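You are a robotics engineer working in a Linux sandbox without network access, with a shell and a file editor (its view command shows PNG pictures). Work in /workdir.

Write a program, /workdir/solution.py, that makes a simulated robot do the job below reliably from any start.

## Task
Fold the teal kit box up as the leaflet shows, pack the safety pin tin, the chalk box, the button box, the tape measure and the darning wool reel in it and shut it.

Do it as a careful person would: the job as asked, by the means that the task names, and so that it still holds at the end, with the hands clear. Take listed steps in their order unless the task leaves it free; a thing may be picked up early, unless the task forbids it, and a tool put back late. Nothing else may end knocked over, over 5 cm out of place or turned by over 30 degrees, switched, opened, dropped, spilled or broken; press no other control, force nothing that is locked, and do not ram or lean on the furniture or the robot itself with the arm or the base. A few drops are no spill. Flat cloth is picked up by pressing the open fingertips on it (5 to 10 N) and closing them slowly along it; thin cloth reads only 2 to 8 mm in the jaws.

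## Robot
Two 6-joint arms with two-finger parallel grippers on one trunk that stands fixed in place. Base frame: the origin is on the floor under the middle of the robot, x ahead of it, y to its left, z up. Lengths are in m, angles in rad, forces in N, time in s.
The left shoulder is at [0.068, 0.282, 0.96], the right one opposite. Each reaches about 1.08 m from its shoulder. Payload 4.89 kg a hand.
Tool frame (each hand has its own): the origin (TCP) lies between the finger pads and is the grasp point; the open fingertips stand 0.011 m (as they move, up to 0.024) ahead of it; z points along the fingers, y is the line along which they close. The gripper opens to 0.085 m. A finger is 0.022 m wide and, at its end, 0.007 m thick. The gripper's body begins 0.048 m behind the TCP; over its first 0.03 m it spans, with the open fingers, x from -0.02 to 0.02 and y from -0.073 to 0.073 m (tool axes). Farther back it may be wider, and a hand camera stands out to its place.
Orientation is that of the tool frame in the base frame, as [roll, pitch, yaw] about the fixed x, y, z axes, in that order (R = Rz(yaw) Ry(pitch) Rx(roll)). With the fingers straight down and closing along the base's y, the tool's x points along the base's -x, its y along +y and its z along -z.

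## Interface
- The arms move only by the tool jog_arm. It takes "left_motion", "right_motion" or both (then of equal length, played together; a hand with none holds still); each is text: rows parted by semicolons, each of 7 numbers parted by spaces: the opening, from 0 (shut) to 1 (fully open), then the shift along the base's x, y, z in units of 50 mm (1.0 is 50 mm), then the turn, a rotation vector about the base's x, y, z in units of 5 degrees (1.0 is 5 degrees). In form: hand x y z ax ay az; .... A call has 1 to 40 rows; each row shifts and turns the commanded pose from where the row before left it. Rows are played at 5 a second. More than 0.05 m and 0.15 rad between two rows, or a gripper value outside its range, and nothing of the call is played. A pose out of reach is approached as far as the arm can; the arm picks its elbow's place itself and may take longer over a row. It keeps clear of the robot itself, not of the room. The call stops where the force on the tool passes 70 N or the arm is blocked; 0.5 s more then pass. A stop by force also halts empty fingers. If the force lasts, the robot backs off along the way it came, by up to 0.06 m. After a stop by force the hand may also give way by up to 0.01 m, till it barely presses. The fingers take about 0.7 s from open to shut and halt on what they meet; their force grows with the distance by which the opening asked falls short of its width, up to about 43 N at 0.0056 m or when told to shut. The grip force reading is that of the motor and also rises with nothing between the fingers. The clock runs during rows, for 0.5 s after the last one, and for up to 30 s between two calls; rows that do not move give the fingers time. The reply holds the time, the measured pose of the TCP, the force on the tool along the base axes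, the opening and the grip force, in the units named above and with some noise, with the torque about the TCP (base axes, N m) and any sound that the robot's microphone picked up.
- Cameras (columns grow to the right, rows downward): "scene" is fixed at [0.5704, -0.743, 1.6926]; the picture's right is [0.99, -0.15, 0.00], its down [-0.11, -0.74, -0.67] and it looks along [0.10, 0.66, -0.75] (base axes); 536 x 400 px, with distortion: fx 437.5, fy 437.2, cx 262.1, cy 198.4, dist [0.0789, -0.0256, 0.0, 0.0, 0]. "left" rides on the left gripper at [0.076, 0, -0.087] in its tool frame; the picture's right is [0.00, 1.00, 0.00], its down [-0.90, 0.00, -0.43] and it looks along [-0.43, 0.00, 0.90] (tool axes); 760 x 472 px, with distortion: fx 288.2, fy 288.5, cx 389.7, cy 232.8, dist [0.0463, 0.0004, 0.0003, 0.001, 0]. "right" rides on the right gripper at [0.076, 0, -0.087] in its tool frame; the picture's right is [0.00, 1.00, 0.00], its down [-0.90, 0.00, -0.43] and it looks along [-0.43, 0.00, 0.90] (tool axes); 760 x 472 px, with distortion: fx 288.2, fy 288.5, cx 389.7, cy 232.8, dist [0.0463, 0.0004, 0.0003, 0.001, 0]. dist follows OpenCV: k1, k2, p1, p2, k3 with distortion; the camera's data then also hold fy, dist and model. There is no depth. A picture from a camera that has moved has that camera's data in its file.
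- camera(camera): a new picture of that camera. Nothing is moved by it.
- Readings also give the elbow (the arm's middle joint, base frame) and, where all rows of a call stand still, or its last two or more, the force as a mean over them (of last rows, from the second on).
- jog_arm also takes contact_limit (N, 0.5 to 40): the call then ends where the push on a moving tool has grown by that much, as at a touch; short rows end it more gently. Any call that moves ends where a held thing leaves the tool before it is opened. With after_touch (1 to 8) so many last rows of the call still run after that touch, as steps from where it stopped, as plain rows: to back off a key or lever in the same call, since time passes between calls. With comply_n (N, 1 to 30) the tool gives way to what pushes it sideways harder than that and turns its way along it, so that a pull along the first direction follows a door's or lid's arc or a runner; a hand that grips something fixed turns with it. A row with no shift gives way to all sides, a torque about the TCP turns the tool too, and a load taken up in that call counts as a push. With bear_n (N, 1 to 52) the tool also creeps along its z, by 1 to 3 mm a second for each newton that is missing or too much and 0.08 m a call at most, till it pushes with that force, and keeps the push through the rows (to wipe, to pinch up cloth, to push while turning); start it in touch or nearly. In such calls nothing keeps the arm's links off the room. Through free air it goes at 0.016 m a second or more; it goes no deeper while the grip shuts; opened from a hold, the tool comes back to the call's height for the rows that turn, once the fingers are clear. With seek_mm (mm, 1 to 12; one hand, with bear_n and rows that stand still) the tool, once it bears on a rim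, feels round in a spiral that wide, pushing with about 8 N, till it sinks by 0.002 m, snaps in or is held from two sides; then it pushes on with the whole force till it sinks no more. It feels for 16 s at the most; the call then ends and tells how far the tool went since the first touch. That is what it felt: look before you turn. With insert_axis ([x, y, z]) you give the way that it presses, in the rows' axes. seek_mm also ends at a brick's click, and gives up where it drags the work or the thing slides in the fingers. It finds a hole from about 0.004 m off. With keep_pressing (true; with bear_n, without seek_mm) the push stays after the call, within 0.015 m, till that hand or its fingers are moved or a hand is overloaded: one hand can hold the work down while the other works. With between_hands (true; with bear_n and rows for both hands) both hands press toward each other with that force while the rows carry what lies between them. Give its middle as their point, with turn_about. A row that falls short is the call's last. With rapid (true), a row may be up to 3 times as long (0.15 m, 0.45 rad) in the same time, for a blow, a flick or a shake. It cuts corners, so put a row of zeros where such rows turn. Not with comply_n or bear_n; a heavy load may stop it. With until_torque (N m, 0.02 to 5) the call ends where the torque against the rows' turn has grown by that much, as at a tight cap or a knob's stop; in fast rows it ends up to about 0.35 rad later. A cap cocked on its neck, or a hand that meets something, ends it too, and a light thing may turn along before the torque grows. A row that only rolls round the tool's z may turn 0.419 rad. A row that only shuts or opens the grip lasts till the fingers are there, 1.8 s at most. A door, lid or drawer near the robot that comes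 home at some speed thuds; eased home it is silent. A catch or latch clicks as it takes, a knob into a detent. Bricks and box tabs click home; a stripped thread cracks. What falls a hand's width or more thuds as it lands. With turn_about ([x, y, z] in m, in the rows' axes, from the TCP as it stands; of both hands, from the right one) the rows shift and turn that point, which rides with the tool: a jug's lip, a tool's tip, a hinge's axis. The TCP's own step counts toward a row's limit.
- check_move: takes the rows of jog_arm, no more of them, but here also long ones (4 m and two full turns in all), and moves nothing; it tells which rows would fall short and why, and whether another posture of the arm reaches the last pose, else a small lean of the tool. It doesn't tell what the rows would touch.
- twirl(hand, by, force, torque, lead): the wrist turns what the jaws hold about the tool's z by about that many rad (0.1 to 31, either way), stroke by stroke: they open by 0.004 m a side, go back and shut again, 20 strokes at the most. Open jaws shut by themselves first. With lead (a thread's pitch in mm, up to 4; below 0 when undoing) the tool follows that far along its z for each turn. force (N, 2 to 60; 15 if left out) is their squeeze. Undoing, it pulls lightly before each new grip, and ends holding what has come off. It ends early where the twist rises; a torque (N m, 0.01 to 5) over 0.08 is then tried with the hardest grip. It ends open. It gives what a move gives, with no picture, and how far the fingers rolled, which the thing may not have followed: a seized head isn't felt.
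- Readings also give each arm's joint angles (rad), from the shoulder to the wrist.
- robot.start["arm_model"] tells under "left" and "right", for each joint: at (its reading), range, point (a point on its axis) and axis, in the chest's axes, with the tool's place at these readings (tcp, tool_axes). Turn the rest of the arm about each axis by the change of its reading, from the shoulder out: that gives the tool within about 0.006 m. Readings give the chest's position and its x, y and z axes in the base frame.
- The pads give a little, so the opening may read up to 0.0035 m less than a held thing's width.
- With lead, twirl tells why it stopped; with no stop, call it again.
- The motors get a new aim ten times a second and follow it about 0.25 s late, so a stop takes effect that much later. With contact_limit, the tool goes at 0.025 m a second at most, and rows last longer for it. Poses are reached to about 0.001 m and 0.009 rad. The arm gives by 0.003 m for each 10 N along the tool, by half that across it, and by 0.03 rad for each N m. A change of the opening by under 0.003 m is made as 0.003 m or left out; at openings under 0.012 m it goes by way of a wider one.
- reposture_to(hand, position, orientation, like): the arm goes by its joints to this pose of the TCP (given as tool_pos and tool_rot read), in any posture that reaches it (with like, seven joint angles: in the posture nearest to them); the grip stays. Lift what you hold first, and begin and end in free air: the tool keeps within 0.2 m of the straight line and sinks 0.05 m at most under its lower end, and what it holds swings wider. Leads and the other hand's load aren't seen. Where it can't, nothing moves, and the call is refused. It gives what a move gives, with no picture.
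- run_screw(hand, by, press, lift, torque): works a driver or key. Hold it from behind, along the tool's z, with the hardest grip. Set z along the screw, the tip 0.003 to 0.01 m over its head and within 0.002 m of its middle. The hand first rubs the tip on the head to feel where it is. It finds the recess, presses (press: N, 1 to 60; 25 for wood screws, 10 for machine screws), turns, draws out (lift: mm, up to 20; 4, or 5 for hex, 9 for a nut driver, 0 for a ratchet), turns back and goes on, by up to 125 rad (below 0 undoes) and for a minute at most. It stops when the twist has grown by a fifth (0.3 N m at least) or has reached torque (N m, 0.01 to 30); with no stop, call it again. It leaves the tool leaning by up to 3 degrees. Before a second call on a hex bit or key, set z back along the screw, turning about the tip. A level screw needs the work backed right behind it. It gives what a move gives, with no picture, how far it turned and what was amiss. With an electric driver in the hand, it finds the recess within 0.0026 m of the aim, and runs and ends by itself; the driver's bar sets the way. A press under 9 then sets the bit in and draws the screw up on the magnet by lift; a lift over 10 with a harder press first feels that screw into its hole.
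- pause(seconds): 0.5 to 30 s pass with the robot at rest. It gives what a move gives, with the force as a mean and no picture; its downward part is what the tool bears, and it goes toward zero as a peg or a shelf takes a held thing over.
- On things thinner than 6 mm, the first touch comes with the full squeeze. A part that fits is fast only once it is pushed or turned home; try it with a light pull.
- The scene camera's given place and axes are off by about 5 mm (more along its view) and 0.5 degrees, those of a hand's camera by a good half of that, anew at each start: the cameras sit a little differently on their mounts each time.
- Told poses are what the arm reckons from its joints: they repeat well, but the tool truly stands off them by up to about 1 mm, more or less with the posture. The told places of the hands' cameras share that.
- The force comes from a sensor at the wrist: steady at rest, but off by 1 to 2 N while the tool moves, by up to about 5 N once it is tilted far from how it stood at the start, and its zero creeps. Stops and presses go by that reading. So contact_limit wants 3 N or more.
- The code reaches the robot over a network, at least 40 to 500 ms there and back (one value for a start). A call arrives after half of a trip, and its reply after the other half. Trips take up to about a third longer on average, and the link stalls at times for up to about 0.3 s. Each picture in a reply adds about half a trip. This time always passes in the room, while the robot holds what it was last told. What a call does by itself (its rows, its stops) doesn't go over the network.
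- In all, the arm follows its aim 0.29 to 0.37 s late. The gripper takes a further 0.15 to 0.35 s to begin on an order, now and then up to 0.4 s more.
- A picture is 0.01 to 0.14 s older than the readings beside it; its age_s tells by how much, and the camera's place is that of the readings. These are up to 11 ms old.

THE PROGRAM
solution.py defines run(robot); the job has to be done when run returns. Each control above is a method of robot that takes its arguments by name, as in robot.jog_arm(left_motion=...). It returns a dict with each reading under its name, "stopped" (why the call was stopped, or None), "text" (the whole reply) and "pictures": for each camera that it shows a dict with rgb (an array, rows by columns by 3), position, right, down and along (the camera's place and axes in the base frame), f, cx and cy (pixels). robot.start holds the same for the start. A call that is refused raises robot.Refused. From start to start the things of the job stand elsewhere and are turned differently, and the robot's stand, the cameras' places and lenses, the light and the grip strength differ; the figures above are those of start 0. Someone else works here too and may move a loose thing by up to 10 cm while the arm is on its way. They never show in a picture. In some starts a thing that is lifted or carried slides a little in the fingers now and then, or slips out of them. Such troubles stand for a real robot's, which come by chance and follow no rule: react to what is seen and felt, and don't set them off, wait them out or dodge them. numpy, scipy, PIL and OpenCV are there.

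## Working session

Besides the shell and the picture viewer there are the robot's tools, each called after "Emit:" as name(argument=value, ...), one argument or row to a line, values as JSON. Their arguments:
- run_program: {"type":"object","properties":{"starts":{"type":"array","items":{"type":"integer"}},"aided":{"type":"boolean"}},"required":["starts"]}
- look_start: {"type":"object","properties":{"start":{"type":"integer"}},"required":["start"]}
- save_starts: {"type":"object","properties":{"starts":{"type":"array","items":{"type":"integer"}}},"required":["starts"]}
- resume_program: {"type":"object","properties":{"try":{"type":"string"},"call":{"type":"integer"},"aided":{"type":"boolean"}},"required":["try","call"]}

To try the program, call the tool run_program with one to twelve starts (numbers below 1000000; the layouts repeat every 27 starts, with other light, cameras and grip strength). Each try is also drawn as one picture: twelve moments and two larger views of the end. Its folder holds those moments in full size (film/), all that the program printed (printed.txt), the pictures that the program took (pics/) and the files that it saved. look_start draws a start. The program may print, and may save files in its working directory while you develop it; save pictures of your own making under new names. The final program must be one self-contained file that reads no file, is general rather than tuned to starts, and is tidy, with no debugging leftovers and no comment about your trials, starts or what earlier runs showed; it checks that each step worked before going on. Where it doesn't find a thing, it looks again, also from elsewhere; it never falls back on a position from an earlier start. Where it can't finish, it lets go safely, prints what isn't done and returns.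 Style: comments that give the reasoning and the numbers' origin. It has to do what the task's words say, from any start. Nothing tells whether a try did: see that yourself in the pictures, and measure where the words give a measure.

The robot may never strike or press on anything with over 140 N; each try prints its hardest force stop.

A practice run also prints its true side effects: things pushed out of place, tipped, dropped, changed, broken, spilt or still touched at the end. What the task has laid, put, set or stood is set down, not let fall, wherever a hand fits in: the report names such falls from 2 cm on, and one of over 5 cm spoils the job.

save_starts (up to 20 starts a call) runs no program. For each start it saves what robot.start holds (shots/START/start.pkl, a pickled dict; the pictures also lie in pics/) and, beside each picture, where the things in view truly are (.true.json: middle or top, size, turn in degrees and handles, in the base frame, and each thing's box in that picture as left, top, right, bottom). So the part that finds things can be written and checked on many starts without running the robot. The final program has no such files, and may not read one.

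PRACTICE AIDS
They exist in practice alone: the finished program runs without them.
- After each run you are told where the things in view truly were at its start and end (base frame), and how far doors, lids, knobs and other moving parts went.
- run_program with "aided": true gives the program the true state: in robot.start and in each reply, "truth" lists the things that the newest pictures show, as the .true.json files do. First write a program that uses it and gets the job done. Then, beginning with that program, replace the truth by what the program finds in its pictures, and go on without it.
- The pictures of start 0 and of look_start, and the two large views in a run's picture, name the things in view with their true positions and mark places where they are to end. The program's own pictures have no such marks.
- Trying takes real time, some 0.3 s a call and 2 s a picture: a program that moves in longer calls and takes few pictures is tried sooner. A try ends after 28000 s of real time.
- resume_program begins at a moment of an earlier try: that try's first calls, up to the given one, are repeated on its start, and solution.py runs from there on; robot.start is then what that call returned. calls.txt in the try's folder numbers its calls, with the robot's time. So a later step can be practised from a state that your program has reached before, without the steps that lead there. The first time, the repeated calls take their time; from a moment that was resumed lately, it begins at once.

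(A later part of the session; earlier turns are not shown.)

```bash
cd /workdir && cat solution.py | sed -n 1,420p
```

```text
"""Folds the teal kit box, packs five things in it and shuts it.

The blank is modelled as stiff panels joined by creases. Fitted to the hand cameras' pictures,
that model tells where the box is and how far each crease is folded, so all moves are laid out
in the box's own axes and each step is checked, and repeated if need be, before the next.
The folds follow the leaflet: sides, ears, front wall rolled over the ears and locked, back
wall, wings and flap. Then the things are packed, and the lid is tucked in.
"""
import re
from contextlib import suppress
from itertools import islice

import numpy as np
import cv2
from scipy.ndimage import map_coordinates, maximum_filter1d
from scipy.optimize import least_squares
from scipy.spatial.transform import Rotation

LEFT, RIGHT = "left", "right"
HANDS = (LEFT, RIGHT)
OTHER = {LEFT: RIGHT, RIGHT: LEFT}
SCENE = "scene"

# ---------------------------------------------------------------- the gripper
FULL_GAP = 0.085      # widest opening
PAD_HALF = 0.011      # half a pad's width (tool x)
PAD_THICK = 0.0065    # a pad's thickness (tool y)
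PAD_SOLE = 0.004      # flat part of a pad's end; its back edge is bevelled
STIFFNESS = 2400.0    # N/m of arm and fingers together along the tool; a leaning hand is softer
DOWN = np.diag([-1.0, 1.0, -1.0])   # fingers down, camera on the robot's side


class Failed(Exception):
    """A step that could not be done."""


class Blocked(Failed):
    """A hand was stopped by something in its way."""


class Slipped(Failed):
    """A carried thing has left the fingers."""


def vec(*values):
    return np.array(values, float)


def grid(*steps):
    """All combinations of the steps along each axis, one to a row."""
    return np.stack(np.meshgrid(*steps, indexing="ij"), -1).reshape(-1, len(steps))


def turn(axis, degrees):
    return Rotation.from_euler(axis, degrees, degrees=True).as_matrix()


def stance(forward=0.0, leftward=0.0, yaw=0.0):
    """Tool axes: fingers down, yawed, then pointed forward and to the left (degrees)."""
    return turn("x", leftward) @ turn("y", -forward) @ turn("z", yaw) @ DOWN


def tip_ahead(gap):
    """How far the fingertips stand ahead of the TCP: 23 mm when shut and 11 mm when open,
    since they ride on links 57 mm long that are upright at a gap of 13 mm."""
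    return 0.0233 - 0.0571 + np.sqrt(0.0571 ** 2 - (gap / 2 - 0.0063) ** 2)


class Way:
    """A waypoint: the middle between the fingertips, the tool's axes, the jaws' gap, and
    the longest step (m per row of 0.2 s) on the way there."""

    def __init__(self, tip, axes, gap=0.0, step=0.04):
        self.tip, self.axes, self.gap, self.step = np.array(tip, float), axes, gap, step

    @property
    def tcp(self):
        return self.tip - self.axes[:, 2] * tip_ahead(self.gap)

    def moved(self, shift=(0, 0, 0), gap=None, step=0.04):
        return Way(self.tip + shift, self.axes, self.gap if gap is None else gap, step)

    def blocks(self):
        """The hand as blocks (middle, half sizes), in tool axes from the fingertips."""
        jaw = self.gap / 2
        spans = [((-0.057, -0.042, -0.2), (0.042, 0.042, -0.065)),      # body
                 ((0.04, -0.03, -0.135), (0.1, 0.03, -0.082))]          # camera
        # On each side: the pad, the rib behind it, the knuckle in two parts, the linkage.
        for wide, inner, outer, root, end in ((PAD_HALF, jaw, jaw + PAD_THICK, 0.038, 0),
                                              (0.008, jaw, jaw + 0.0124, 0.038, 0.0065),
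                                              (0.0145, jaw, jaw + 0.022, 0.046, 0.036),
                                              (0.02, jaw, jaw + 0.031, 0.06, 0.046),
                                              (0.02, 0, max(jaw + 0.031, 0.06), 0.095, 0.06)):
            spans += [((-wide, inner, -root), (wide, outer, -end)), ((-wide, -outer, -root), (wide, -inner, -end))]
        return [(np.add(low, high) / 2, np.subtract(high, low) / 2) for low, high in spans]

    def room(self, points, load=()):
        """How far the hand, with the blocks of its load, keeps from these points."""
        near = (points[np.linalg.norm(points - self.tip, axis=1) < 0.22] - self.tip) @ self.axes
        return min(np.linalg.norm(np.maximum(abs(near - middle) - half, 0), axis=1).min(initial=1)
                   for middle, half in [*self.blocks(), *load])

    def toward(self, other, part):
        """The waypoint that part of the way to another."""
        spin = Rotation.from_matrix(other.axes @ self.axes.T).as_rotvec()
        return Way(self.tip + part * (other.tip - self.tip), Rotation.from_rotvec(part * spin).as_matrix() @ self.axes,
                   self.gap + part * (other.gap - self.gap), other.step)

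    def angle_to(self, other):
        return Rotation.from_matrix(other.axes @ self.axes.T).magnitude()


class Arms:
    """Moves both hands through waypoints and keeps track of the commanded poses."""

    def __init__(self, robot):
        self.robot = robot
        self.state = robot.start
        self.offset = {hand: np.zeros(3) for hand in HANDS}     # from the told to the true place
        self.aim = {hand: self.measured(hand, self.width(hand)) for hand in HANDS}
        self.clicks = 0

    def width(self, hand):
        return min(self.state[hand + "_width"], FULL_GAP)

    def force(self, hand):
        return np.array(self.state[hand + "_contact_force"])

    def measured(self, hand, gap=None):
        gap = self.aim[hand].gap if gap is None else gap
        axes = Rotation.from_euler("xyz", self.state[hand + "_tool_rot"]).as_matrix()
        return Way(self.state[hand + "_tool_pos"] + self.offset[hand] + axes[:, 2] * tip_ahead(gap), axes, gap)

    def set_offset(self, hand, offset):
        self.aim[hand] = self.aim[hand].moved(offset - self.offset[hand])
        self.offset[hand] = offset

    def trim(self, hand):
        """A hand in free air should stand where it is aimed. Half of the difference is
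        taken over; the rest may be the joints' friction, which changes from move to move."""
        self.aim[hand] = self.aim[hand].toward(self.measured(hand), 0.5)

    def _steps(self, hand, ways):
        """The waypoints cut into steps that one row may take (0.05 m, 0.15 rad)."""
        last, steps = self.aim[hand], []
        for way in ways:
            count = int(np.ceil(max(np.linalg.norm(way.tip - last.tip) / way.step,
                                    np.linalg.norm(way.tcp - last.tcp) / 0.045,
                                    abs(way.gap - last.gap) / way.step / 2,
                                    last.angle_to(way) / 0.14, 1) - 1e-6))
            steps += [last.toward(way, number / count) for number in range(1, count + 1)]
            last = way
        return steps

    def _rows(self, hand, steps):
        last, rows = self.aim[hand], []
        for way in steps:
            spin = Rotation.from_matrix(way.axes @ last.axes.T).as_rotvec(degrees=True)
            row = [np.clip(way.gap / FULL_GAP, 0, 1), *((way.tcp - last.tcp) / 0.05), *(spin / 5)]
            rows.append(" ".join("%.5f" % value for value in row))
            last = way
        return ";".join(rows)

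    def _hear(self, reply):
        """Keeps the readings, and counts the clicks that the microphone picks up."""
        self.state = reply
        self.clicks += sum(line.count("click") for line in reply["text"].splitlines() if line.startswith("heard"))

    def go(self, left=None, right=None, carrying=False, **options):
        """Plays lists of waypoints. Returns whether a contact_limit ended the move.

        A stop makes both hands forget their aims. The robot also stops when card that
        lay between the fingers springs away; unless something is being carried, the move
        is then taken up again, and a hand that was holding the work down presses again."""
        todo = {hand: ways for hand, ways in ((LEFT, left), (RIGHT, right)) if ways}
        upsets = 0
        while todo:
            plans = {hand: self._steps(hand, ways) for hand, ways in todo.items()}
            length = max(len(steps) for steps in plans.values())
            for steps in plans.values():
                steps += [steps[-1]] * (length - len(steps))
            self._hear(self.robot.jog_arm(
                **{hand + "_motion": self._rows(hand, steps[:40]) for hand, steps in plans.items()}, **options))
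            stopped = self.state["stopped"]
            if stopped:
                row = re.search(r"row (\d+)", stopped)
                row = min(int(row.group(1)) if row else length, length, 40)
                todo = {hand: plans[hand][row - 1:] if hand in plans else [self.aim[hand]] for hand in HANDS}
                self.aim = {hand: self.measured(hand, todo[hand][0].gap) for hand in HANDS}
                if "as much as was asked" in stopped:
                    return True
                if "held thing" not in stopped or upsets > 5:
                    raise Blocked(stopped)
                if carrying:
                    raise Slipped(stopped)
                upsets += 1
                continue
            self.aim.update({hand: steps[:40][-1] for hand, steps in plans.items()})
            todo = {hand: steps[40:] for hand, steps in plans.items() if length > 40}
            for hand, steps in plans.items():
                # Rows go on from where one fell short, so the end is aimed at once more.
                if hand + " hand out of reach" in self.state["text"]:
                    self.aim[hand] = self.measured(hand)
                    if not upsets:
                        todo.setdefault(hand, steps[-1:])
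                    upsets += 1
        # The jaws may begin up to 0.75 s late; the next move counts on their being open.
        if any(self.width(hand) < self.aim[hand].gap - 0.004 for hand in HANDS):
            self.wait(0.6)
        return False

    def move(self, hand, *ways, **options):
        return self.go(**{hand: list(ways)}, **options)

    def shift(self, hand, shift, step=0.04, gap=None, **options):
        return self.move(hand, self.aim[hand].moved(shift, gap, step), **options)

    def wait(self, seconds):
        self._hear(self.robot.pause(seconds=seconds))

    def holds(self, hand):
        """Jaws with something between them stay wider than told, by more than the reading's noise."""
        return self.width(hand) > self.aim[hand].gap + 0.0008

    def back_out(self):
        """Both hands let go of what they grip and draw back along their fingers."""
        wider = {hand: [self.aim[hand].moved(gap=min(self.width(hand) + 0.01, FULL_GAP))]
                 for hand in HANDS if self.holds(hand)}
        self.go(**wider)
        self.go(**{hand: [way.moved(-0.06 * way.axes[:, 2], step=0.012)] for hand, way in self.aim.items()})

    def reaches(self, hand, way):
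        """Whether the hand can stand at this waypoint."""
        text = self.robot.check_move(**{hand + "_motion": self._rows(hand, [way])})["text"]
        return "short by" not in text


# ---------------------------------------------------------------- the blank
# The box's own axes: u away from the robot, v to the left (toward the front wall), w up
# from the board; the origin is under the middle of the floor. The sizes are those of the
# kit box, from crease to crease.
U, V, W = np.eye(3)
CARD = 0.003          # thickness; the creases lie at half of it
HALF = 0.0865         # half the floor
SIDE = 0.054          # height of a side
WALL = 0.054          # height of the front and back walls
RIDGE = 0.006         # width of the strip on top of the front wall
INNER = 0.052         # height of the inner wall
LID = 0.162           # length of the lid
LID_HALF = 0.082      # half its width
TUCK = 0.0453         # depth of its wings and its flap
EAR_HINGE = 0.0835    # half the length of a side


class Panel:
    """A stiff part of the blank. Lying flat, it reaches from its crease along `out`;
    its outline is given in mm as (distance from the crease, place along the crease)."""

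    def __init__(self, parent, crease, out, outline, along=None):
        self.parent, self.out = parent, out
        self.crease = crease + CARD / 2 * W
        along = np.abs(np.cross(out, W)) if along is None else along
        corners = self.crease + np.array(outline) / 1000 @ np.array([out, along])
        clockwise = np.cross(corners[1] - corners[0], corners[2] - corners[1])[2] < 0
        self.corners = corners[::-1] if clockwise else corners
        # Points on its rim and all over it, for keeping clear of it.
        rim = np.vstack([np.linspace(start, end, int(np.linalg.norm(end - start) / 0.005) + 2)
                         for start, end in zip(corners, np.roll(corners, -1, 0))])
        self.body = np.vstack([rim.mean(0) + part * (rim - rim.mean(0)) for part in (1, 0.7, 0.35)])


def strip(depth, half, end_half=None):
    """Outline of a panel that is alike on both sides of its middle."""
    depth, half, end_half = 1000 * depth, 1000 * half, 1000 * (end_half or half)
    return [(0, -half), (depth, -end_half), (depth, end_half), (0, half)]


def ear_name(su, sv):
    return "%s %s ear" % (SIDES[su], "front" if sv > 0 else "back")


SIDES = {1: "far", -1: "near"}
# An ear has a chamfered top corner; a wing is rounded so that it guides itself into the box.
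EAR = [(0, 4), (60.5, 4), (60.5, 41.8), (40.5, 52), (0, 52)]
WING = [(0, -5.5), (7, -7.5), (17.5, -13.3), (31.5, -29.3), (45, -54.5), (45, -138.7), (0, -156.7)]
PANELS = {
    "floor": Panel(None, -HALF * V, V, strip(2 * HALF, HALF)),
    "front wall": Panel("floor", HALF * V, V, strip(WALL, 0.0885)),
    "ridge": Panel("front wall", (HALF + WALL) * V, V, strip(RIDGE, 0.0844)),
    "inner wall": Panel("ridge", (HALF + WALL + RIDGE) * V, V, strip(INNER, 0.0844, 0.0814)),
    **{SIDES[su] + " tab": Panel("inner wall", vec(su * 0.0485, HALF + WALL + RIDGE + INNER, 0), V,
                                 strip(0.0027, 0.0175)) for su in SIDES},
    "back wall": Panel("floor", -HALF * V, -V, strip(WALL, HALF)),
    "lid": Panel("back wall", -(HALF + WALL) * V, -V, strip(LID, LID_HALF)),
    "flap": Panel("lid", -(HALF + WALL + LID) * V, -V, strip(TUCK, 0.077, 0.066)),
    **{SIDES[su] + " side": Panel("floor", su * HALF * U, su * U, strip(SIDE, EAR_HINGE)) for su in SIDES},
    **{SIDES[su] + " wing": Panel("lid", vec(su * LID_HALF, -HALF - WALL, 0), su * U, WING) for su in SIDES},
    **{ear_name(su, sv): Panel(SIDES[su] + " side", vec(su * HALF, sv * EAR_HINGE, 0), sv * V, EAR, su * U)
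       for su in SIDES for sv in (1, -1)},
}


class Box:
    """Where the box is and how far each crease is folded (degrees)."""

    def __init__(self, origin, yaw, angles=None):
        self.origin, self.yaw, self.axes = np.array(origin, float), yaw, turn("z", yaw)
        self.angles = angles or dict.fromkeys(PANELS, 0.0)

    def folded(self, angles):
        return Box(self.origin, self.yaw, {**self.angles, **angles})

    def local(self, points):
        return (points - self.origin) @ self.axes

    def world(self, points):
        return self.origin + np.array(points, float) @ self.axes.T

    def frames(self):
        """For each panel the turn and shift that take it from the flat blank to its place."""
        frames = {None: (self.axes, self.origin)}
        for name, panel in PANELS.items():
            axes, shift = frames[panel.parent]
            spin = cv2.Rodrigues(np.cross(panel.out, W) * np.radians(self.angles[name]))[0]
            frames[name] = axes @ spin, shift + axes @ (panel.crease - spin @ panel.crease)
        del frames[None]
        return frames

    def body(self):
        """Points on all that stands up round the floor."""
        return np.vstack([PANELS[name].body @ axes.T + shift
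                          for name, (axes, shift) in self.frames().items() if name != "floor"])

    def faces(self, eye):
        """For each panel the corners and the normal of the face that looks toward `eye`,
        and the offset of that face from the panel's middle."""
        faces = {}
        for name, (axes, shift) in self.frames().items():
            corners = PANELS[name].corners @ axes.T + shift
            lift = np.copysign(CARD / 2, (eye - corners[0]) @ axes[:, 2])
            faces[name] = corners + lift * axes[:, 2], axes[:, 2], lift
        return faces


FLAT_FACES = Box(np.zeros(3), 0).faces(W)


# ---------------------------------------------------------------- pictures
class View:
    """A picture with its camera. `error` holds how the camera truly sits: its turn and
    shift on the mount (camera axes), and the shift of the whole hand (base axes)."""

    def __init__(self, camera, picture, error):
        self.camera = camera
        self.rgb = picture["rgb"].astype(np.float32)
        self.matrix = np.array([[picture["f"], 0, picture["cx"]],
                                [0, picture.get("fy", picture["f"]), picture["cy"]], [0, 0, 1]])
        self.dist = np.array(picture.get("dist", np.zeros(5)), float)
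        told = np.array([picture[key] for key in ("right", "down", "along")]).T
        self.told = np.array(picture["position"]), Rotation.from_matrix(told).as_matrix()
        self.correct(error)
        # The colour cast changes from picture to picture. Most dull pixels (board, gripper,
        # floor) are grey, and so tell it.
        smooth = cv2.GaussianBlur(self.rgb, (0, 0), 0.7)
        most, least = smooth.max(2), smooth.min(2)
        dull = smooth[(least > 0.72 * most) & (most > 25) & (most < 235)]
        if len(dull):
            smooth = smooth / np.median(dull / dull[:, 1:2], 0)
        self.hsv = cv2.cvtColor(smooth, cv2.COLOR_RGB2HSV)
        red, green, blue = smooth.transpose(2, 0, 1)
        # The card has green and blue alike and over twice its red, in light and in shade.
        self.teal = (green > 1.45 * red + 4) & (abs(blue - green) < 0.2 * green + 2)
        self.tealness = (green + blue) / 2 - red
        self.hidden = np.zeros(red.shape, np.uint8)

    def correct(self, error):
        """Sets the camera's place and axes from the told ones and their error."""
        place, axes = self.told
        self.eye, self.axes = place + axes @ error[3:6] + error[6:], axes @ cv2.Rodrigues(error[:3])[0]

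    def project(self, points):
        """The pixels at which points show, with OpenCV's model of distortion."""
        seen = (points - self.eye) @ self.axes
        x, y = np.moveaxis(seen[..., :2] / np.maximum(seen[..., 2:], 0.01), -1, 0)
        k1, k2, p1, p2, k3 = self.dist
        r2 = np.minimum(x * x + y * y, 4)
        gain = 1 + r2 * (k1 + r2 * (k2 + r2 * k3))
        bent = np.stack([x * gain + 2 * p1 * x * y + p2 * (r2 + 2 * x * x),
                         y * gain + 2 * p2 * x * y + p1 * (r2 + 2 * y * y)], -1)
        return bent * np.diag(self.matrix)[:2] + self.matrix[:2, 2]

    def rays(self, pixels):
        flat = cv2.undistortPoints(np.array(pixels, float).reshape(-1, 1, 2), self.matrix, self.dist)[:, 0]
        return np.c_[flat, np.ones(len(flat))] @ self.axes.T

    def on_level(self, pixel, height):
        """The point at that height that shows at this pixel."""
        ray = self.rays(pixel)[0]
        return self.eye + ray * (height - self.eye[2]) / ray[2]

    def holds(self, pixels, margin=3):
        return np.all((pixels > margin) & (pixels < vec(*self.rgb.shape[1::-1]) - 1 - margin), -1)

    def hide(self, points):
        """Marks the part of the picture that a body with these points on it may cover."""
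        points = points[(points - self.eye) @ self.axes[:, 2] > 0.02]
        if len(points):
            cv2.fillConvexPoly(self.hidden, cv2.convexHull(self.project(points).astype(np.int32)), 1)

    def clear(self, pixels):
        return self.holds(pixels, 6) & (self.read(self.hidden, pixels) == 0)

    @staticmethod
    def read(layer, pixels):
        return map_coordinates(layer, [pixels[..., 1], pixels[..., 0]], np.float32, order=1, mode="nearest")


def first_hit(faces, eye, rays):
    """For each ray the number of the nearest face that it meets, or -1."""
    nearest, hit = np.full(len(rays), np.inf), np.full(len(rays), -1)
```

```bash
cd /workdir && cat solution.py | sed -n 420,900p
```

```text
    nearest, hit = np.full(len(rays), np.inf), np.full(len(rays), -1)
    for number, (corners, normal, _) in enumerate(faces.values()):
        reach = (corners[0] - eye) @ normal / (rays @ normal + 1e-12)
        inward = np.cross(normal, np.roll(corners, -1, 0) - corners)
        inside = np.all((eye + reach[:, None] * rays) @ inward.T >= np.sum(corners * inward, 1), 1)
        closer = inside & (reach > 0) & (reach < nearest)
        nearest[closer], hit[closer] = reach[closer], number
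    return hit


class Edges:
    """Points on the panels' rims at which a picture should change from teal to another
    colour: to the background, or to the card's brown cut edge."""

    def __init__(self, view, box, names, spacing=0.005):
        self.view = view
        faces, frames = box.faces(view.eye), box.frames()
        rows = []
        for name in names:
            panel, (axes, shift), lift = PANELS[name], frames[name], faces[name][2]
            for start, end in zip(panel.corners, np.roll(panel.corners, -1, 0)):
                length = np.linalg.norm(end - start)
                along = (end - start) / length
                flat = start + np.arange(0.003, length - 0.002, spacing)[:, None] * along
                # A rim is a cut edge unless the next panel joins it there.
                cut = first_hit(FLAT_FACES, W, flat + 0.001 * np.cross(along, W) - W) < 0
                flat = flat + lift * W
                points = flat @ axes.T + shift
                pixels = view.project(points)
                tangent = view.project(points + 0.001 * axes @ along) - pixels
                normal = tangent[:, ::-1] * (1, -1) / (np.linalg.norm(tangent, axis=1)[:, None] + 1e-9)
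                outward = view.project(points + 0.001 * axes @ np.cross(along, W)) - pixels
                normal *= np.sign(np.sum(normal * outward, 1))[:, None]
                brown = np.sum((view.project(points - 2 * lift * axes[:, 2]) - pixels) * normal, 1) * cut
                rows.append(np.c_[np.full(len(flat), list(PANELS).index(name)), flat, pixels, normal, brown])
        rows = np.vstack(rows)
        rows = rows[view.clear(rows[:, 4:6])]
        if len(rows):
            # Kept are the points in sight that have over 2 pixels of cut edge, or no card, beyond them.
            inner, near, far = (first_hit(faces, view.eye, view.rays(rows[:, 4:6] + step * rows[:, 6:8]))
                                for step in (-2, 1.5, 4))
            seen = first_hit(faces, view.eye, view.rays(rows[:, 4:6] - 0.3 * rows[:, 6:8])) == rows[:, 0]
            rows = rows[seen & (inner >= 0) & ((rows[:, 8] > 2) | (near < 0) & (far < 0))]
        self.panel, self.flat = rows[:, 0].astype(int), rows[:, 1:4]
        self.pixels, self.normals = rows[:, 4:6], rows[:, 6:8]

    def match(self, reach):
        """Looks up to `reach` pixels across each rim for the nearest such change.
        Returns which points have one, and keeps how far off it is."""
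        steps = np.arange(-reach - 2, reach + 2.1, 0.5)
        across = self.pixels[:, None] + steps[:, None] * self.normals[:, None]
        sideways = self.normals[:, None, ::-1] * (1, -1)
        tealness = sum(self.view.read(self.view.tealness, across + k * sideways) for k in (-1.5, 0, 1.5)) / 3
        teal = self.view.read(self.view.teal, across)
        inside, outside = tealness[:, :-8], tealness[:, 8:]
        fall = tealness[:, 3:-5] - tealness[:, 5:-3]
        # A rim is the steepest fall from teal to under 0.4 of its strength within 4 pixels.
        good = (teal[:, :-8] > 0.5) & (np.minimum(outside, tealness[:, 6:-2]) < 0.4 * inside) & (fall > 3)
        good &= fall >= maximum_filter1d(fall, 5, axis=1)
        best = np.argmax(good / (1 + abs(steps[4:-4])), 1)
        row = np.arange(len(best))
        # A parabola through the fall's peak places it to a fraction of a pixel.
        before, peak, after = (tealness[row, best + 3 + k] - tealness[row, best + 5 + k] for k in (-1, 0, 1))
        self.offsets = steps[best + 4] + 0.25 * np.clip((after - before) / (2 * peak - before - after + 1e-6), -1, 1)
        self.found = good[row, best]
        return self.found

    def misses(self, frames):
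        """How many pixels the model's rims lie outside the matched ones."""
        axes, shifts = (np.array(part)[self.panel] for part in zip(*frames.values()))
        pixels = self.view.project(np.einsum("nij,nj->ni", axes, self.flat) + shifts)
        return (np.sum((pixels - self.pixels) * self.normals, 1) - self.offsets)[self.found]


def match_edges(views, box, reach, names=PANELS):
    edges = [Edges(view, box, names) for view in views]
    for part in edges:
        part.match(reach)
    return edges


def agreement(views, box, reach=2, names=PANELS):
    """How many rim points are seen within `reach` pixels of the model's, and how many should be."""
    found = np.concatenate([part.found for part in match_edges(views, box, reach, names)])
    return found.sum(), len(found)


def fit_edges(views, build, spreads, reaches):
    """Finds the changes, scaled by their usual sizes (`spreads`), for which the rims of
    `build(changes)` lie best on those in the pictures. Stray matches count for little."""
    changes = np.zeros(len(spreads))
    for reach in reaches:
        edges = match_edges(views, build(changes * spreads), reach)

        def costs(changes):
            frames = build(changes * spreads).frames()
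            misses = np.concatenate([part.misses(frames) for part in edges]) / (reach / 4)
            return np.r_[np.sign(misses) * np.sqrt(np.log1p(misses ** 2)) * reach / 8, changes]

        changes = least_squares(costs, changes, max_nfev=12).x
    return changes * spreads


def fit_box(views, box, loose=(), reaches=(8, 4, 2)):
    """The box's place and turn, and the angles of the `loose` creases."""
    def build(changes):
        angles = {name: box.angles[name] + change for name, change in zip(loose, changes[3:])}
        return Box(box.origin + (*changes[:2], 0), box.yaw + changes[2], {**box.angles, **angles})

    return build(fit_edges(views, build, vec(0.01, 0.01, 3, *[6] * len(loose)), reaches))


def scan_crease(views, box, name, angles):
    """Tries a crease at all these angles; returns the box with the one that fits best. Seen
    edge-on, a panel can lie on another one's rim, so an unexpected angle has to fit twice as well."""
    moved = [name]
    for other, panel in PANELS.items():
        if panel.parent in moved:
            moved.append(other)

    def score(angle):
        found, wanted = agreement(views, box.folded({name: angle}), names=moved)
        return found * (1 if abs(angle - box.angles[name]) < 20 else 0.5) - 0.3 * (wanted - found)

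    return box.folded({name: max(angles, key=score)})


def seek_box(views, box, any_height=False):
    """Shifts and turns the model till it covers the most teal and the least of anything
    else. Coarse, but it reaches as far as the two overlap. Returns the box and its score."""
    votes = []
    for view in views:
        pixels = np.dstack(np.meshgrid(*[np.arange(0, size, 4) for size in view.teal.shape[::-1]]))
        votes.append(np.where(view.teal[::4, ::4], 1, -1) * view.clear(pixels))

    def score(box):
        total = 0
        for view, vote in zip(views, votes):
            covered = np.zeros(vote.shape, np.uint8)
            for corners, _, _ in box.faces(view.eye).values():
                cv2.fillConvexPoly(covered, np.round(view.project(corners) * 4).astype(np.int32), 1, shift=4)
            total += vote[covered > 0].sum()
        return total

    ray = (box.origin - views[0].eye) / np.linalg.norm(box.origin - views[0].eye)
    moves = [(U, 0), (V, 0), (0 * U, 250)] + [(ray, 0)] * any_height
    best = score(box)
    for step in (0.032, 0.016, 0.008, 0.004, 0.002):
        while True:
            tried = [Box(box.origin + sign * step * shift, box.yaw + sign * step * spin, box.angles)
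                     for shift, spin in moves for sign in (1, -1)]
            scores = [score(other) for other in tried]
            if max(scores) <= best:
                break
            box, best = tried[np.argmax(scores)], max(scores)
    return box, best


def find_blank(views):
    """Looks for the flat blank with no idea of its place: tries the biggest teal patch of
    each picture at the heights of a work top. Returns None if nothing has its outline."""
    found = []
    for view in views:
        count, _, stats, middles = cv2.connectedComponentsWithStats(view.teal.astype(np.uint8))
        if count > 1:
            middle = middles[1 + np.argmax(stats[1:, cv2.CC_STAT_AREA])]
            guesses = [Box(view.on_level(middle, height) + 0.06 * V, 0) for height in (0.78, 0.93)]
            others = [other for other in views if other is not view]
            found += [seek_box([view] + others, guess, any_height=True) for guess in guesses]
    if not found:
        return None
    box = max(found, key=lambda pair: pair[1])[0]
    for view in views:
        seen, wanted = agreement([view], fit_box([view], box))
        if seen > max(80, 0.4 * wanted):
            return box
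    return None


# ---------------------------------------------------------------- the things to pack
RING = np.array([(np.cos(a), np.sin(a)) for a in np.arange(24) * np.pi / 12])


class Item:
    """A thing to pack. Lengths are in mm: `size` (long, short, high), `band` (how far down
    from its top its colour goes) and `slot` (its place in the box, where its long side lies
    along u or, if `turned`, along v). `hues` (degrees) and `saturation` (least) give its
    colour; without them it is white."""

    def __init__(self, name, size, band, slot, turned=False, hues=None, saturation=None):
        self.name, self.hues, self.saturation = name, hues, saturation
        self.half, self.slot, self.turned = vec(*size) / 2000, vec(*slot, 0) / 1000, turned
        self.round = size[0] == size[1]
        rim = (RING if self.round else np.sign(RING[3::6])) * self.half[:2]
        self.outline = np.vstack([np.c_[rim, np.full(len(rim), self.half[2] - down)] for down in (0, band / 1000)])
        # Points all over it, for keeping clear of it.
        rim = RING if self.round else grid(*[np.linspace(-1, 1, 11)] * 2)
        self.body = np.vstack([np.c_[rim * part, np.full(len(rim), up)]
                               for part, up in ((0.5, 1), (1, 1), (1, 0), (1, -1))]) * self.half

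    def masks(self, view):
        """Its colour at several thresholds: in a wall's shadow it is only a fifth as bright."""
        hue, saturation, value = view.hsv.transpose(2, 0, 1)
        if self.hues is None:
            return [(saturation < 0.22) & (value > least) for least in (24, 36, 55, 85, 115, 150, 190)]
        coloured = (hue - self.hues[0]) % 360 < self.hues[1] - self.hues[0]
        return [coloured & (saturation > self.saturation + more) & (value > least)
                for more, least in ((0, 16), (0, 30), (0.1, 30))]

    def sightings(self, view):
        """For each patch of its colour: the view, and how far it reaches in 24 directions."""
        for mask in self.masks(view):
            mask = cv2.morphologyEx(mask.astype(np.uint8), cv2.MORPH_OPEN, np.ones((3, 3)))
            for contour in cv2.findContours(mask, cv2.RETR_EXTERNAL, cv2.CHAIN_APPROX_SIMPLE)[0]:
                if cv2.contourArea(contour) > max(60, 0.6 * cv2.contourArea(cv2.convexHull(contour))):
                    yield view, (contour[:, 0] @ RING.T).max(0) + 0.4


class Lie:
    """How an item lies: its middle and axes, and by what part of its size that misses the pictures."""

    def __init__(self, item, middle, axes, misfit=0.0):
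        self.item, self.middle, self.axes, self.misfit = item, middle, axes, misfit

    @property
    def tilt(self):
        return np.degrees(np.arccos(min(abs(self.axes[2, 2]), 1)))

    @property
    def body(self):
        return self.middle + self.item.body @ self.axes.T

    @property
    def bottom(self):
        return self.body[:, 2].min()

    def room(self, points):
        """How far it keeps from these points."""
        local = abs((points - self.middle) @ self.axes)
        if self.item.round:
            local[:, 0], local[:, 1] = np.hypot(local[:, 0], local[:, 1]), 0
        return np.linalg.norm(np.maximum(local - self.item.half, 0), axis=1).min(initial=1)

    def carried(self, start, end):
        """How it lies when the hand that holds it has gone from one waypoint to another."""
        spin = end.axes @ start.axes.T
        return Lie(self.item, end.tip + spin @ (self.middle - start.tip), spin @ self.axes)

    def reach(self, view):
        """How far its colour should reach in the picture, in 24 directions."""
        return (view.project(self.middle + self.item.outline @ self.axes.T) @ RING.T).max(0)


def fit_item(guess, sightings, rise=1e-4, tilt=0.1):
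    """Lays an item's outline on its patches. `rise` (m) and `tilt` (degrees) tell by how
    much its height and slope may differ from the guess."""
    spreads = vec(0.05, 0.05, rise, *np.radians((tilt, tilt, 90)))

    def build(changes):
        changes = changes * spreads
        return Lie(guess.item, guess.middle + changes[:3], cv2.Rodrigues(changes[3:])[0] @ guess.axes)

    def misses(lie):
        return np.concatenate([lie.reach(view) - reach for view, reach in sightings])

    lie = build(least_squares(lambda changes: np.r_[misses(build(changes)), changes], np.zeros(6),
                              loss="soft_l1", x_scale=[0.1, 0.1, 1, 1, 1, 0.1], max_nfev=25).x)
    size = np.mean([reach.mean() for _, reach in sightings])
    lie.misfit = np.percentile(abs(misses(lie)), 75) / size      # a quarter of the outline may be hidden
    return lie


def spot_item(item, view, level, allowed):
    """The patch that fits an item best if it lies flat on a level, at a place that is
    `allowed`. Returns how it lies and the sighting, or None."""
    found = []
    for sighting in item.sightings(view):
        reach = sighting[1]
        middle = view.on_level(reach @ RING / 12, level + item.half[2])
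        size = view.matrix[0, 0] * item.half[0] / ((middle - view.eye) @ view.axes[:, 2])
        if allowed(middle) and 0.5 * size < reach.mean() < 2 * size:
            found += [(fit_item(Lie(item, middle, turn("z", yaw)), [sighting]), sighting)
                      for yaw in ((0,) if item.round else (0, 60, 120))]
    return min(found, key=lambda pair: pair[0].misfit, default=None)


def settle_item(lie, sightings, level):
    """How an item lies by pictures from two places: flat, unless a slope fits much better.
    They tell its height to about 3 mm; if it is that near the level below it, it lies on it."""
    flat = fit_item(lie, sightings, rise=0.02)
    if abs(flat.bottom - level) < 0.005:
        flat = fit_item(Lie(lie.item, flat.middle + (level - flat.bottom) * W, flat.axes), sightings)
    if flat.misfit < 0.04:
        return flat
    guesses = [turn("z", yaw) @ turn(axis, slope) @ flat.axes
               for axis in "xy" for slope in (-70, -25, 25, 70) for yaw in (0, 45)]
    sloping = min((fit_item(Lie(lie.item, flat.middle, axes), sightings, 0.02, 30) for axes in guesses),
                  key=lambda other: other.misfit)
    return sloping if sloping.misfit < 0.6 * flat.misfit and sloping.tilt > 10 else flat


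def nearest_patch(view, item, expected):
    """Of an item's patches the one that reaches most nearly as expected, and by how many
    pixels it differs. The median is taken, since a part of it may be hidden."""
    found = [(reach, np.median(abs(reach - expected))) for _, reach in item.sightings(view)]
    return min(found, key=lambda pair: pair[1], default=(expected, np.inf))


# The first three lie in a row from the front wall to the back, the round ones left and
# right of the middle one: so each leaves room for the fingers that set down the next.
ITEMS = [
    Item("safety pin tin", (60, 40, 18), 6, (0, 46.5), hues=(-20, 12), saturation=0.5),
    Item("chalk box", (54, 44, 17), 17, (-3, -4), turned=True, hues=(205, 245), saturation=0.38),
    Item("button box", (60, 34, 18), 18, (0, -51.5), hues=(13, 33), saturation=0.6),
    Item("tape measure", (50, 50, 18), 17, (48, -4), turned=True, hues=(34, 62), saturation=0.56),
    Item("darning wool reel", (44, 44, 20), 1, (-51, -4), turned=True),
]


# ---------------------------------------------------------------- looking and aiming
# From here (fingertips, in the box's axes) each hand sees its half of the blank and the floor.
LOOK = {LEFT: vec(-0.02, 0.14, 0.13), RIGHT: vec(-0.02, -0.17, 0.13)}


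class Station:
    """What is known of the box and the cameras, and waypoints in the box's axes."""

    def __init__(self, robot):
        self.robot = robot
        self.arms = Arms(robot)
        self.errors = {camera: np.zeros(9) for camera in (*HANDS, SCENE)}
        self.box = None

    def at(self, tip, axes, gap=0.0, step=0.04):
        """A waypoint that is given in the box's axes."""
        return Way(self.box.world(tip), self.box.axes @ axes, gap, step)

    def over(self, u, v, w, axes, step=0.04):
        """Shut fingers, with their lowest point at height w."""
        sole = PAD_HALF * abs(axes[2, 0]) + PAD_SOLE * abs(axes[2, 1])
        return self.at((u, v, w + sole), axes, 0.0, step)

    def aside(self, way, shift, gap=None, step=0.04):
        return way.moved(self.box.axes @ shift, gap, step)

    def risen(self, hand, height):
        """The hand's waypoint straight above where it is, no lower than that height."""
        aim = self.arms.aim[hand]
        return aim.moved(max(0, self.box.origin[2] + height - aim.tip[2]) * W)

    def view(self, camera):
        """A new picture, with what the hands cover marked as hidden."""
        view = View(camera, self.robot.camera(camera=camera)["pictures"][camera], self.errors[camera])
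        for hand in HANDS:
            way = self.arms.measured(hand, self.arms.width(hand))
            for middle, half in way.blocks()[2 * (hand == camera):]:
                view.hide(way.tip + (middle + half * grid(*[(-1, 0, 1)] * 3)) @ way.axes.T)
        return view

    def views_from(self, spots):
        """Takes each hand up and over to its waypoint, and a picture from there."""
        self.arms.go(**{hand: [self.risen(hand, min(way.tip[2] - self.box.origin[2], 0.1)), way, way]
                        for hand, way in spots.items()})
        for hand in spots:
            self.arms.trim(hand)
        return [self.view(hand) for hand in spots]

    def survey(self):
        """Finds the blank, feels its height, and learns from it how the hand cameras sit."""
        for _ in range(4):
            self.box = find_blank([self.view(camera) for camera in (SCENE, *HANDS)])
            if not self.box:
                # From higher up and farther apart the hands see more, and hide less.
                self.arms.go(self.arms.aim[LEFT].moved((0.02, 0.06, 0.04), 0),
                             self.arms.aim[RIGHT].moved((0.02, -0.06, 0.04), 0))
            elif self.calibrate(self.feel_blank()):
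                return
        raise Failed("the blank was not found")

    def feel_blank(self):
        """Puts both hands down on the blank and returns the height that each tells for the board."""
        def both(height, step):
            return [[self.over(-0.03, v, height, stance(), step)] for v in (0.1, -0.2)]

        self.arms.go(*both(0.04, 0.04))
        if not self.arms.go(*both(-0.03, 0.005), contact_limit=4):
            raise Failed("nothing was felt where the blank is seen")
        self.arms.go(*both(min(self.box.local(self.arms.aim[hand].tip)[2] for hand in HANDS) - 0.004, 0.004))
        return {hand: self.arms.measured(hand).tip[2] - self.arms.offset[hand][2] - CARD for hand in HANDS}

    def calibrate(self, heights):
        """A wrong camera place turns with the hand while the blank stays, so pictures at
        three turns of the wrist tell the two apart. Returns whether they all agree."""
        guess = self.box = Box((*self.box.origin[:2], np.mean(list(heights.values()))), self.box.yaw)
        views = []
        for yaw in (80, -80, 0):
            views += self.views_from({LEFT: self.at((-0.01, 0.12, 0.16), stance(yaw=yaw)),
                                      RIGHT: self.at((-0.01, -0.18 - abs(yaw) / 1200, 0.16), stance(yaw=-yaw))})

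        def build(changes):
            for hand, error in zip(HANDS, changes[3:].reshape(2, 8)):
                self.errors[hand] = np.r_[error, guess.origin[2] - heights[hand]]
            for view in views:
                view.correct(self.errors[view.camera])
            return Box(guess.origin + (*changes[:2], 0), guess.yaw + changes[2])

        # Usual errors: 0.3 degrees and 3 mm for a camera on its mount, 0.7 mm for a hand.
        spreads = vec(0.01, 0.01, 3, *([0.006] * 3 + [0.003] * 3 + [0.0007] * 2) * 2)
        self.box = build(fit_edges(views, build, spreads, (16, 8, 4, 2)))
        for hand in HANDS:
            self.arms.set_offset(hand, self.errors[hand][6:])
        return all(self.agrees([view], self.box) for view in views)

    @staticmethod
    def agrees(views, box, reach=2):
        """Shadows hide some rims even of a model that is right; a wrong one finds few."""
        seen, wanted = agreement(views, box, reach)
        return seen > max(25, 0.5 * wanted)

    def place_box(self, views, scans=None, loose=()):
        """Brings the model up to date with the pictures. `scans` lists the creases that may
        have changed much, with the angles to try. Returns whether the model fits."""
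        scans = scans or {}
        for far_off in (False, True):
            box = seek_box(views, self.box)[0] if far_off else self.box
            box = fit_box(views, box, reaches=(12, 6))
            for name, angles in scans.items():
                box = scan_crease(views, box, name, angles)
            box = fit_box(views, box, list({**scans, **dict.fromkeys(loose)}), (10, 5, 3, 2))
            if self.agrees(views, box):
                self.box = box
                return True
        return False

    def look(self, scans=None, loose=(), spots=LOOK):
        """Lets go of the box and looks at it; if it isn't made out, again from higher up."""
        for higher in (0, 0.05):
            views = self.views_from({hand: self.at(spot + higher * (W - U), stance()) for hand, spot in spots.items()})
            if self.place_box(views, scans, loose):
                return
        raise Failed("the box was not made out")

    def insist(self, act, worked, complaint):
        """Does a step till a look shows that it has worked, three times at the most."""
        for _ in range(3):
            try:
                act()
            except Blocked:
                self.arms.back_out()
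            if worked():
                return
        raise Failed(complaint)


# ---------------------------------------------------------------- folding
# A crease springs back: it keeps about half of the angle it was bent to, and 0.57 of it
# if it was held there for SET_TIME. So what has to stand upright is bent to about 150
# degrees. The blank slides on the board, so one hand holds it down while the other folds.
SET_TIME = 3.0
# A finger's end seen from the side: (distance behind its gripping face, height over its tip).
FINGER_END = np.array([(0, 0), (PAD_SOLE, 0), (PAD_THICK, 0.0025), (0.0124, 0.0065)])
WALLS = ("far side", "near side")
TUCKS = {"flap": 60, "far wing": 86, "near wing": 86}       # the angles at which they are to rest
PINCH = 0.04        # where along the front wall it is pinched: over an ear and a tab


def swing(out, degrees):
    """Direction of a panel that lay flat along `out`, and its inward normal."""
    c, s = np.cos(np.radians(degrees)), np.sin(np.radians(degrees))
    return c * out + s * W, -s * out + c * W


def tuck_grip(name):
    """The place on its crease at which a tuck is taken, its depth there, and the hand's axes."""
    su = PANELS[name].out[0]
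    if not su:
        return vec(0, -HALF - WALL - LID, 0), TUCK, stance(0, 4)
    return vec(su * LID_HALF, -0.255, 0), TUCK, turn("x", 10) @ stance(-4 * su, 0, 90)


class Folding(Station):
```

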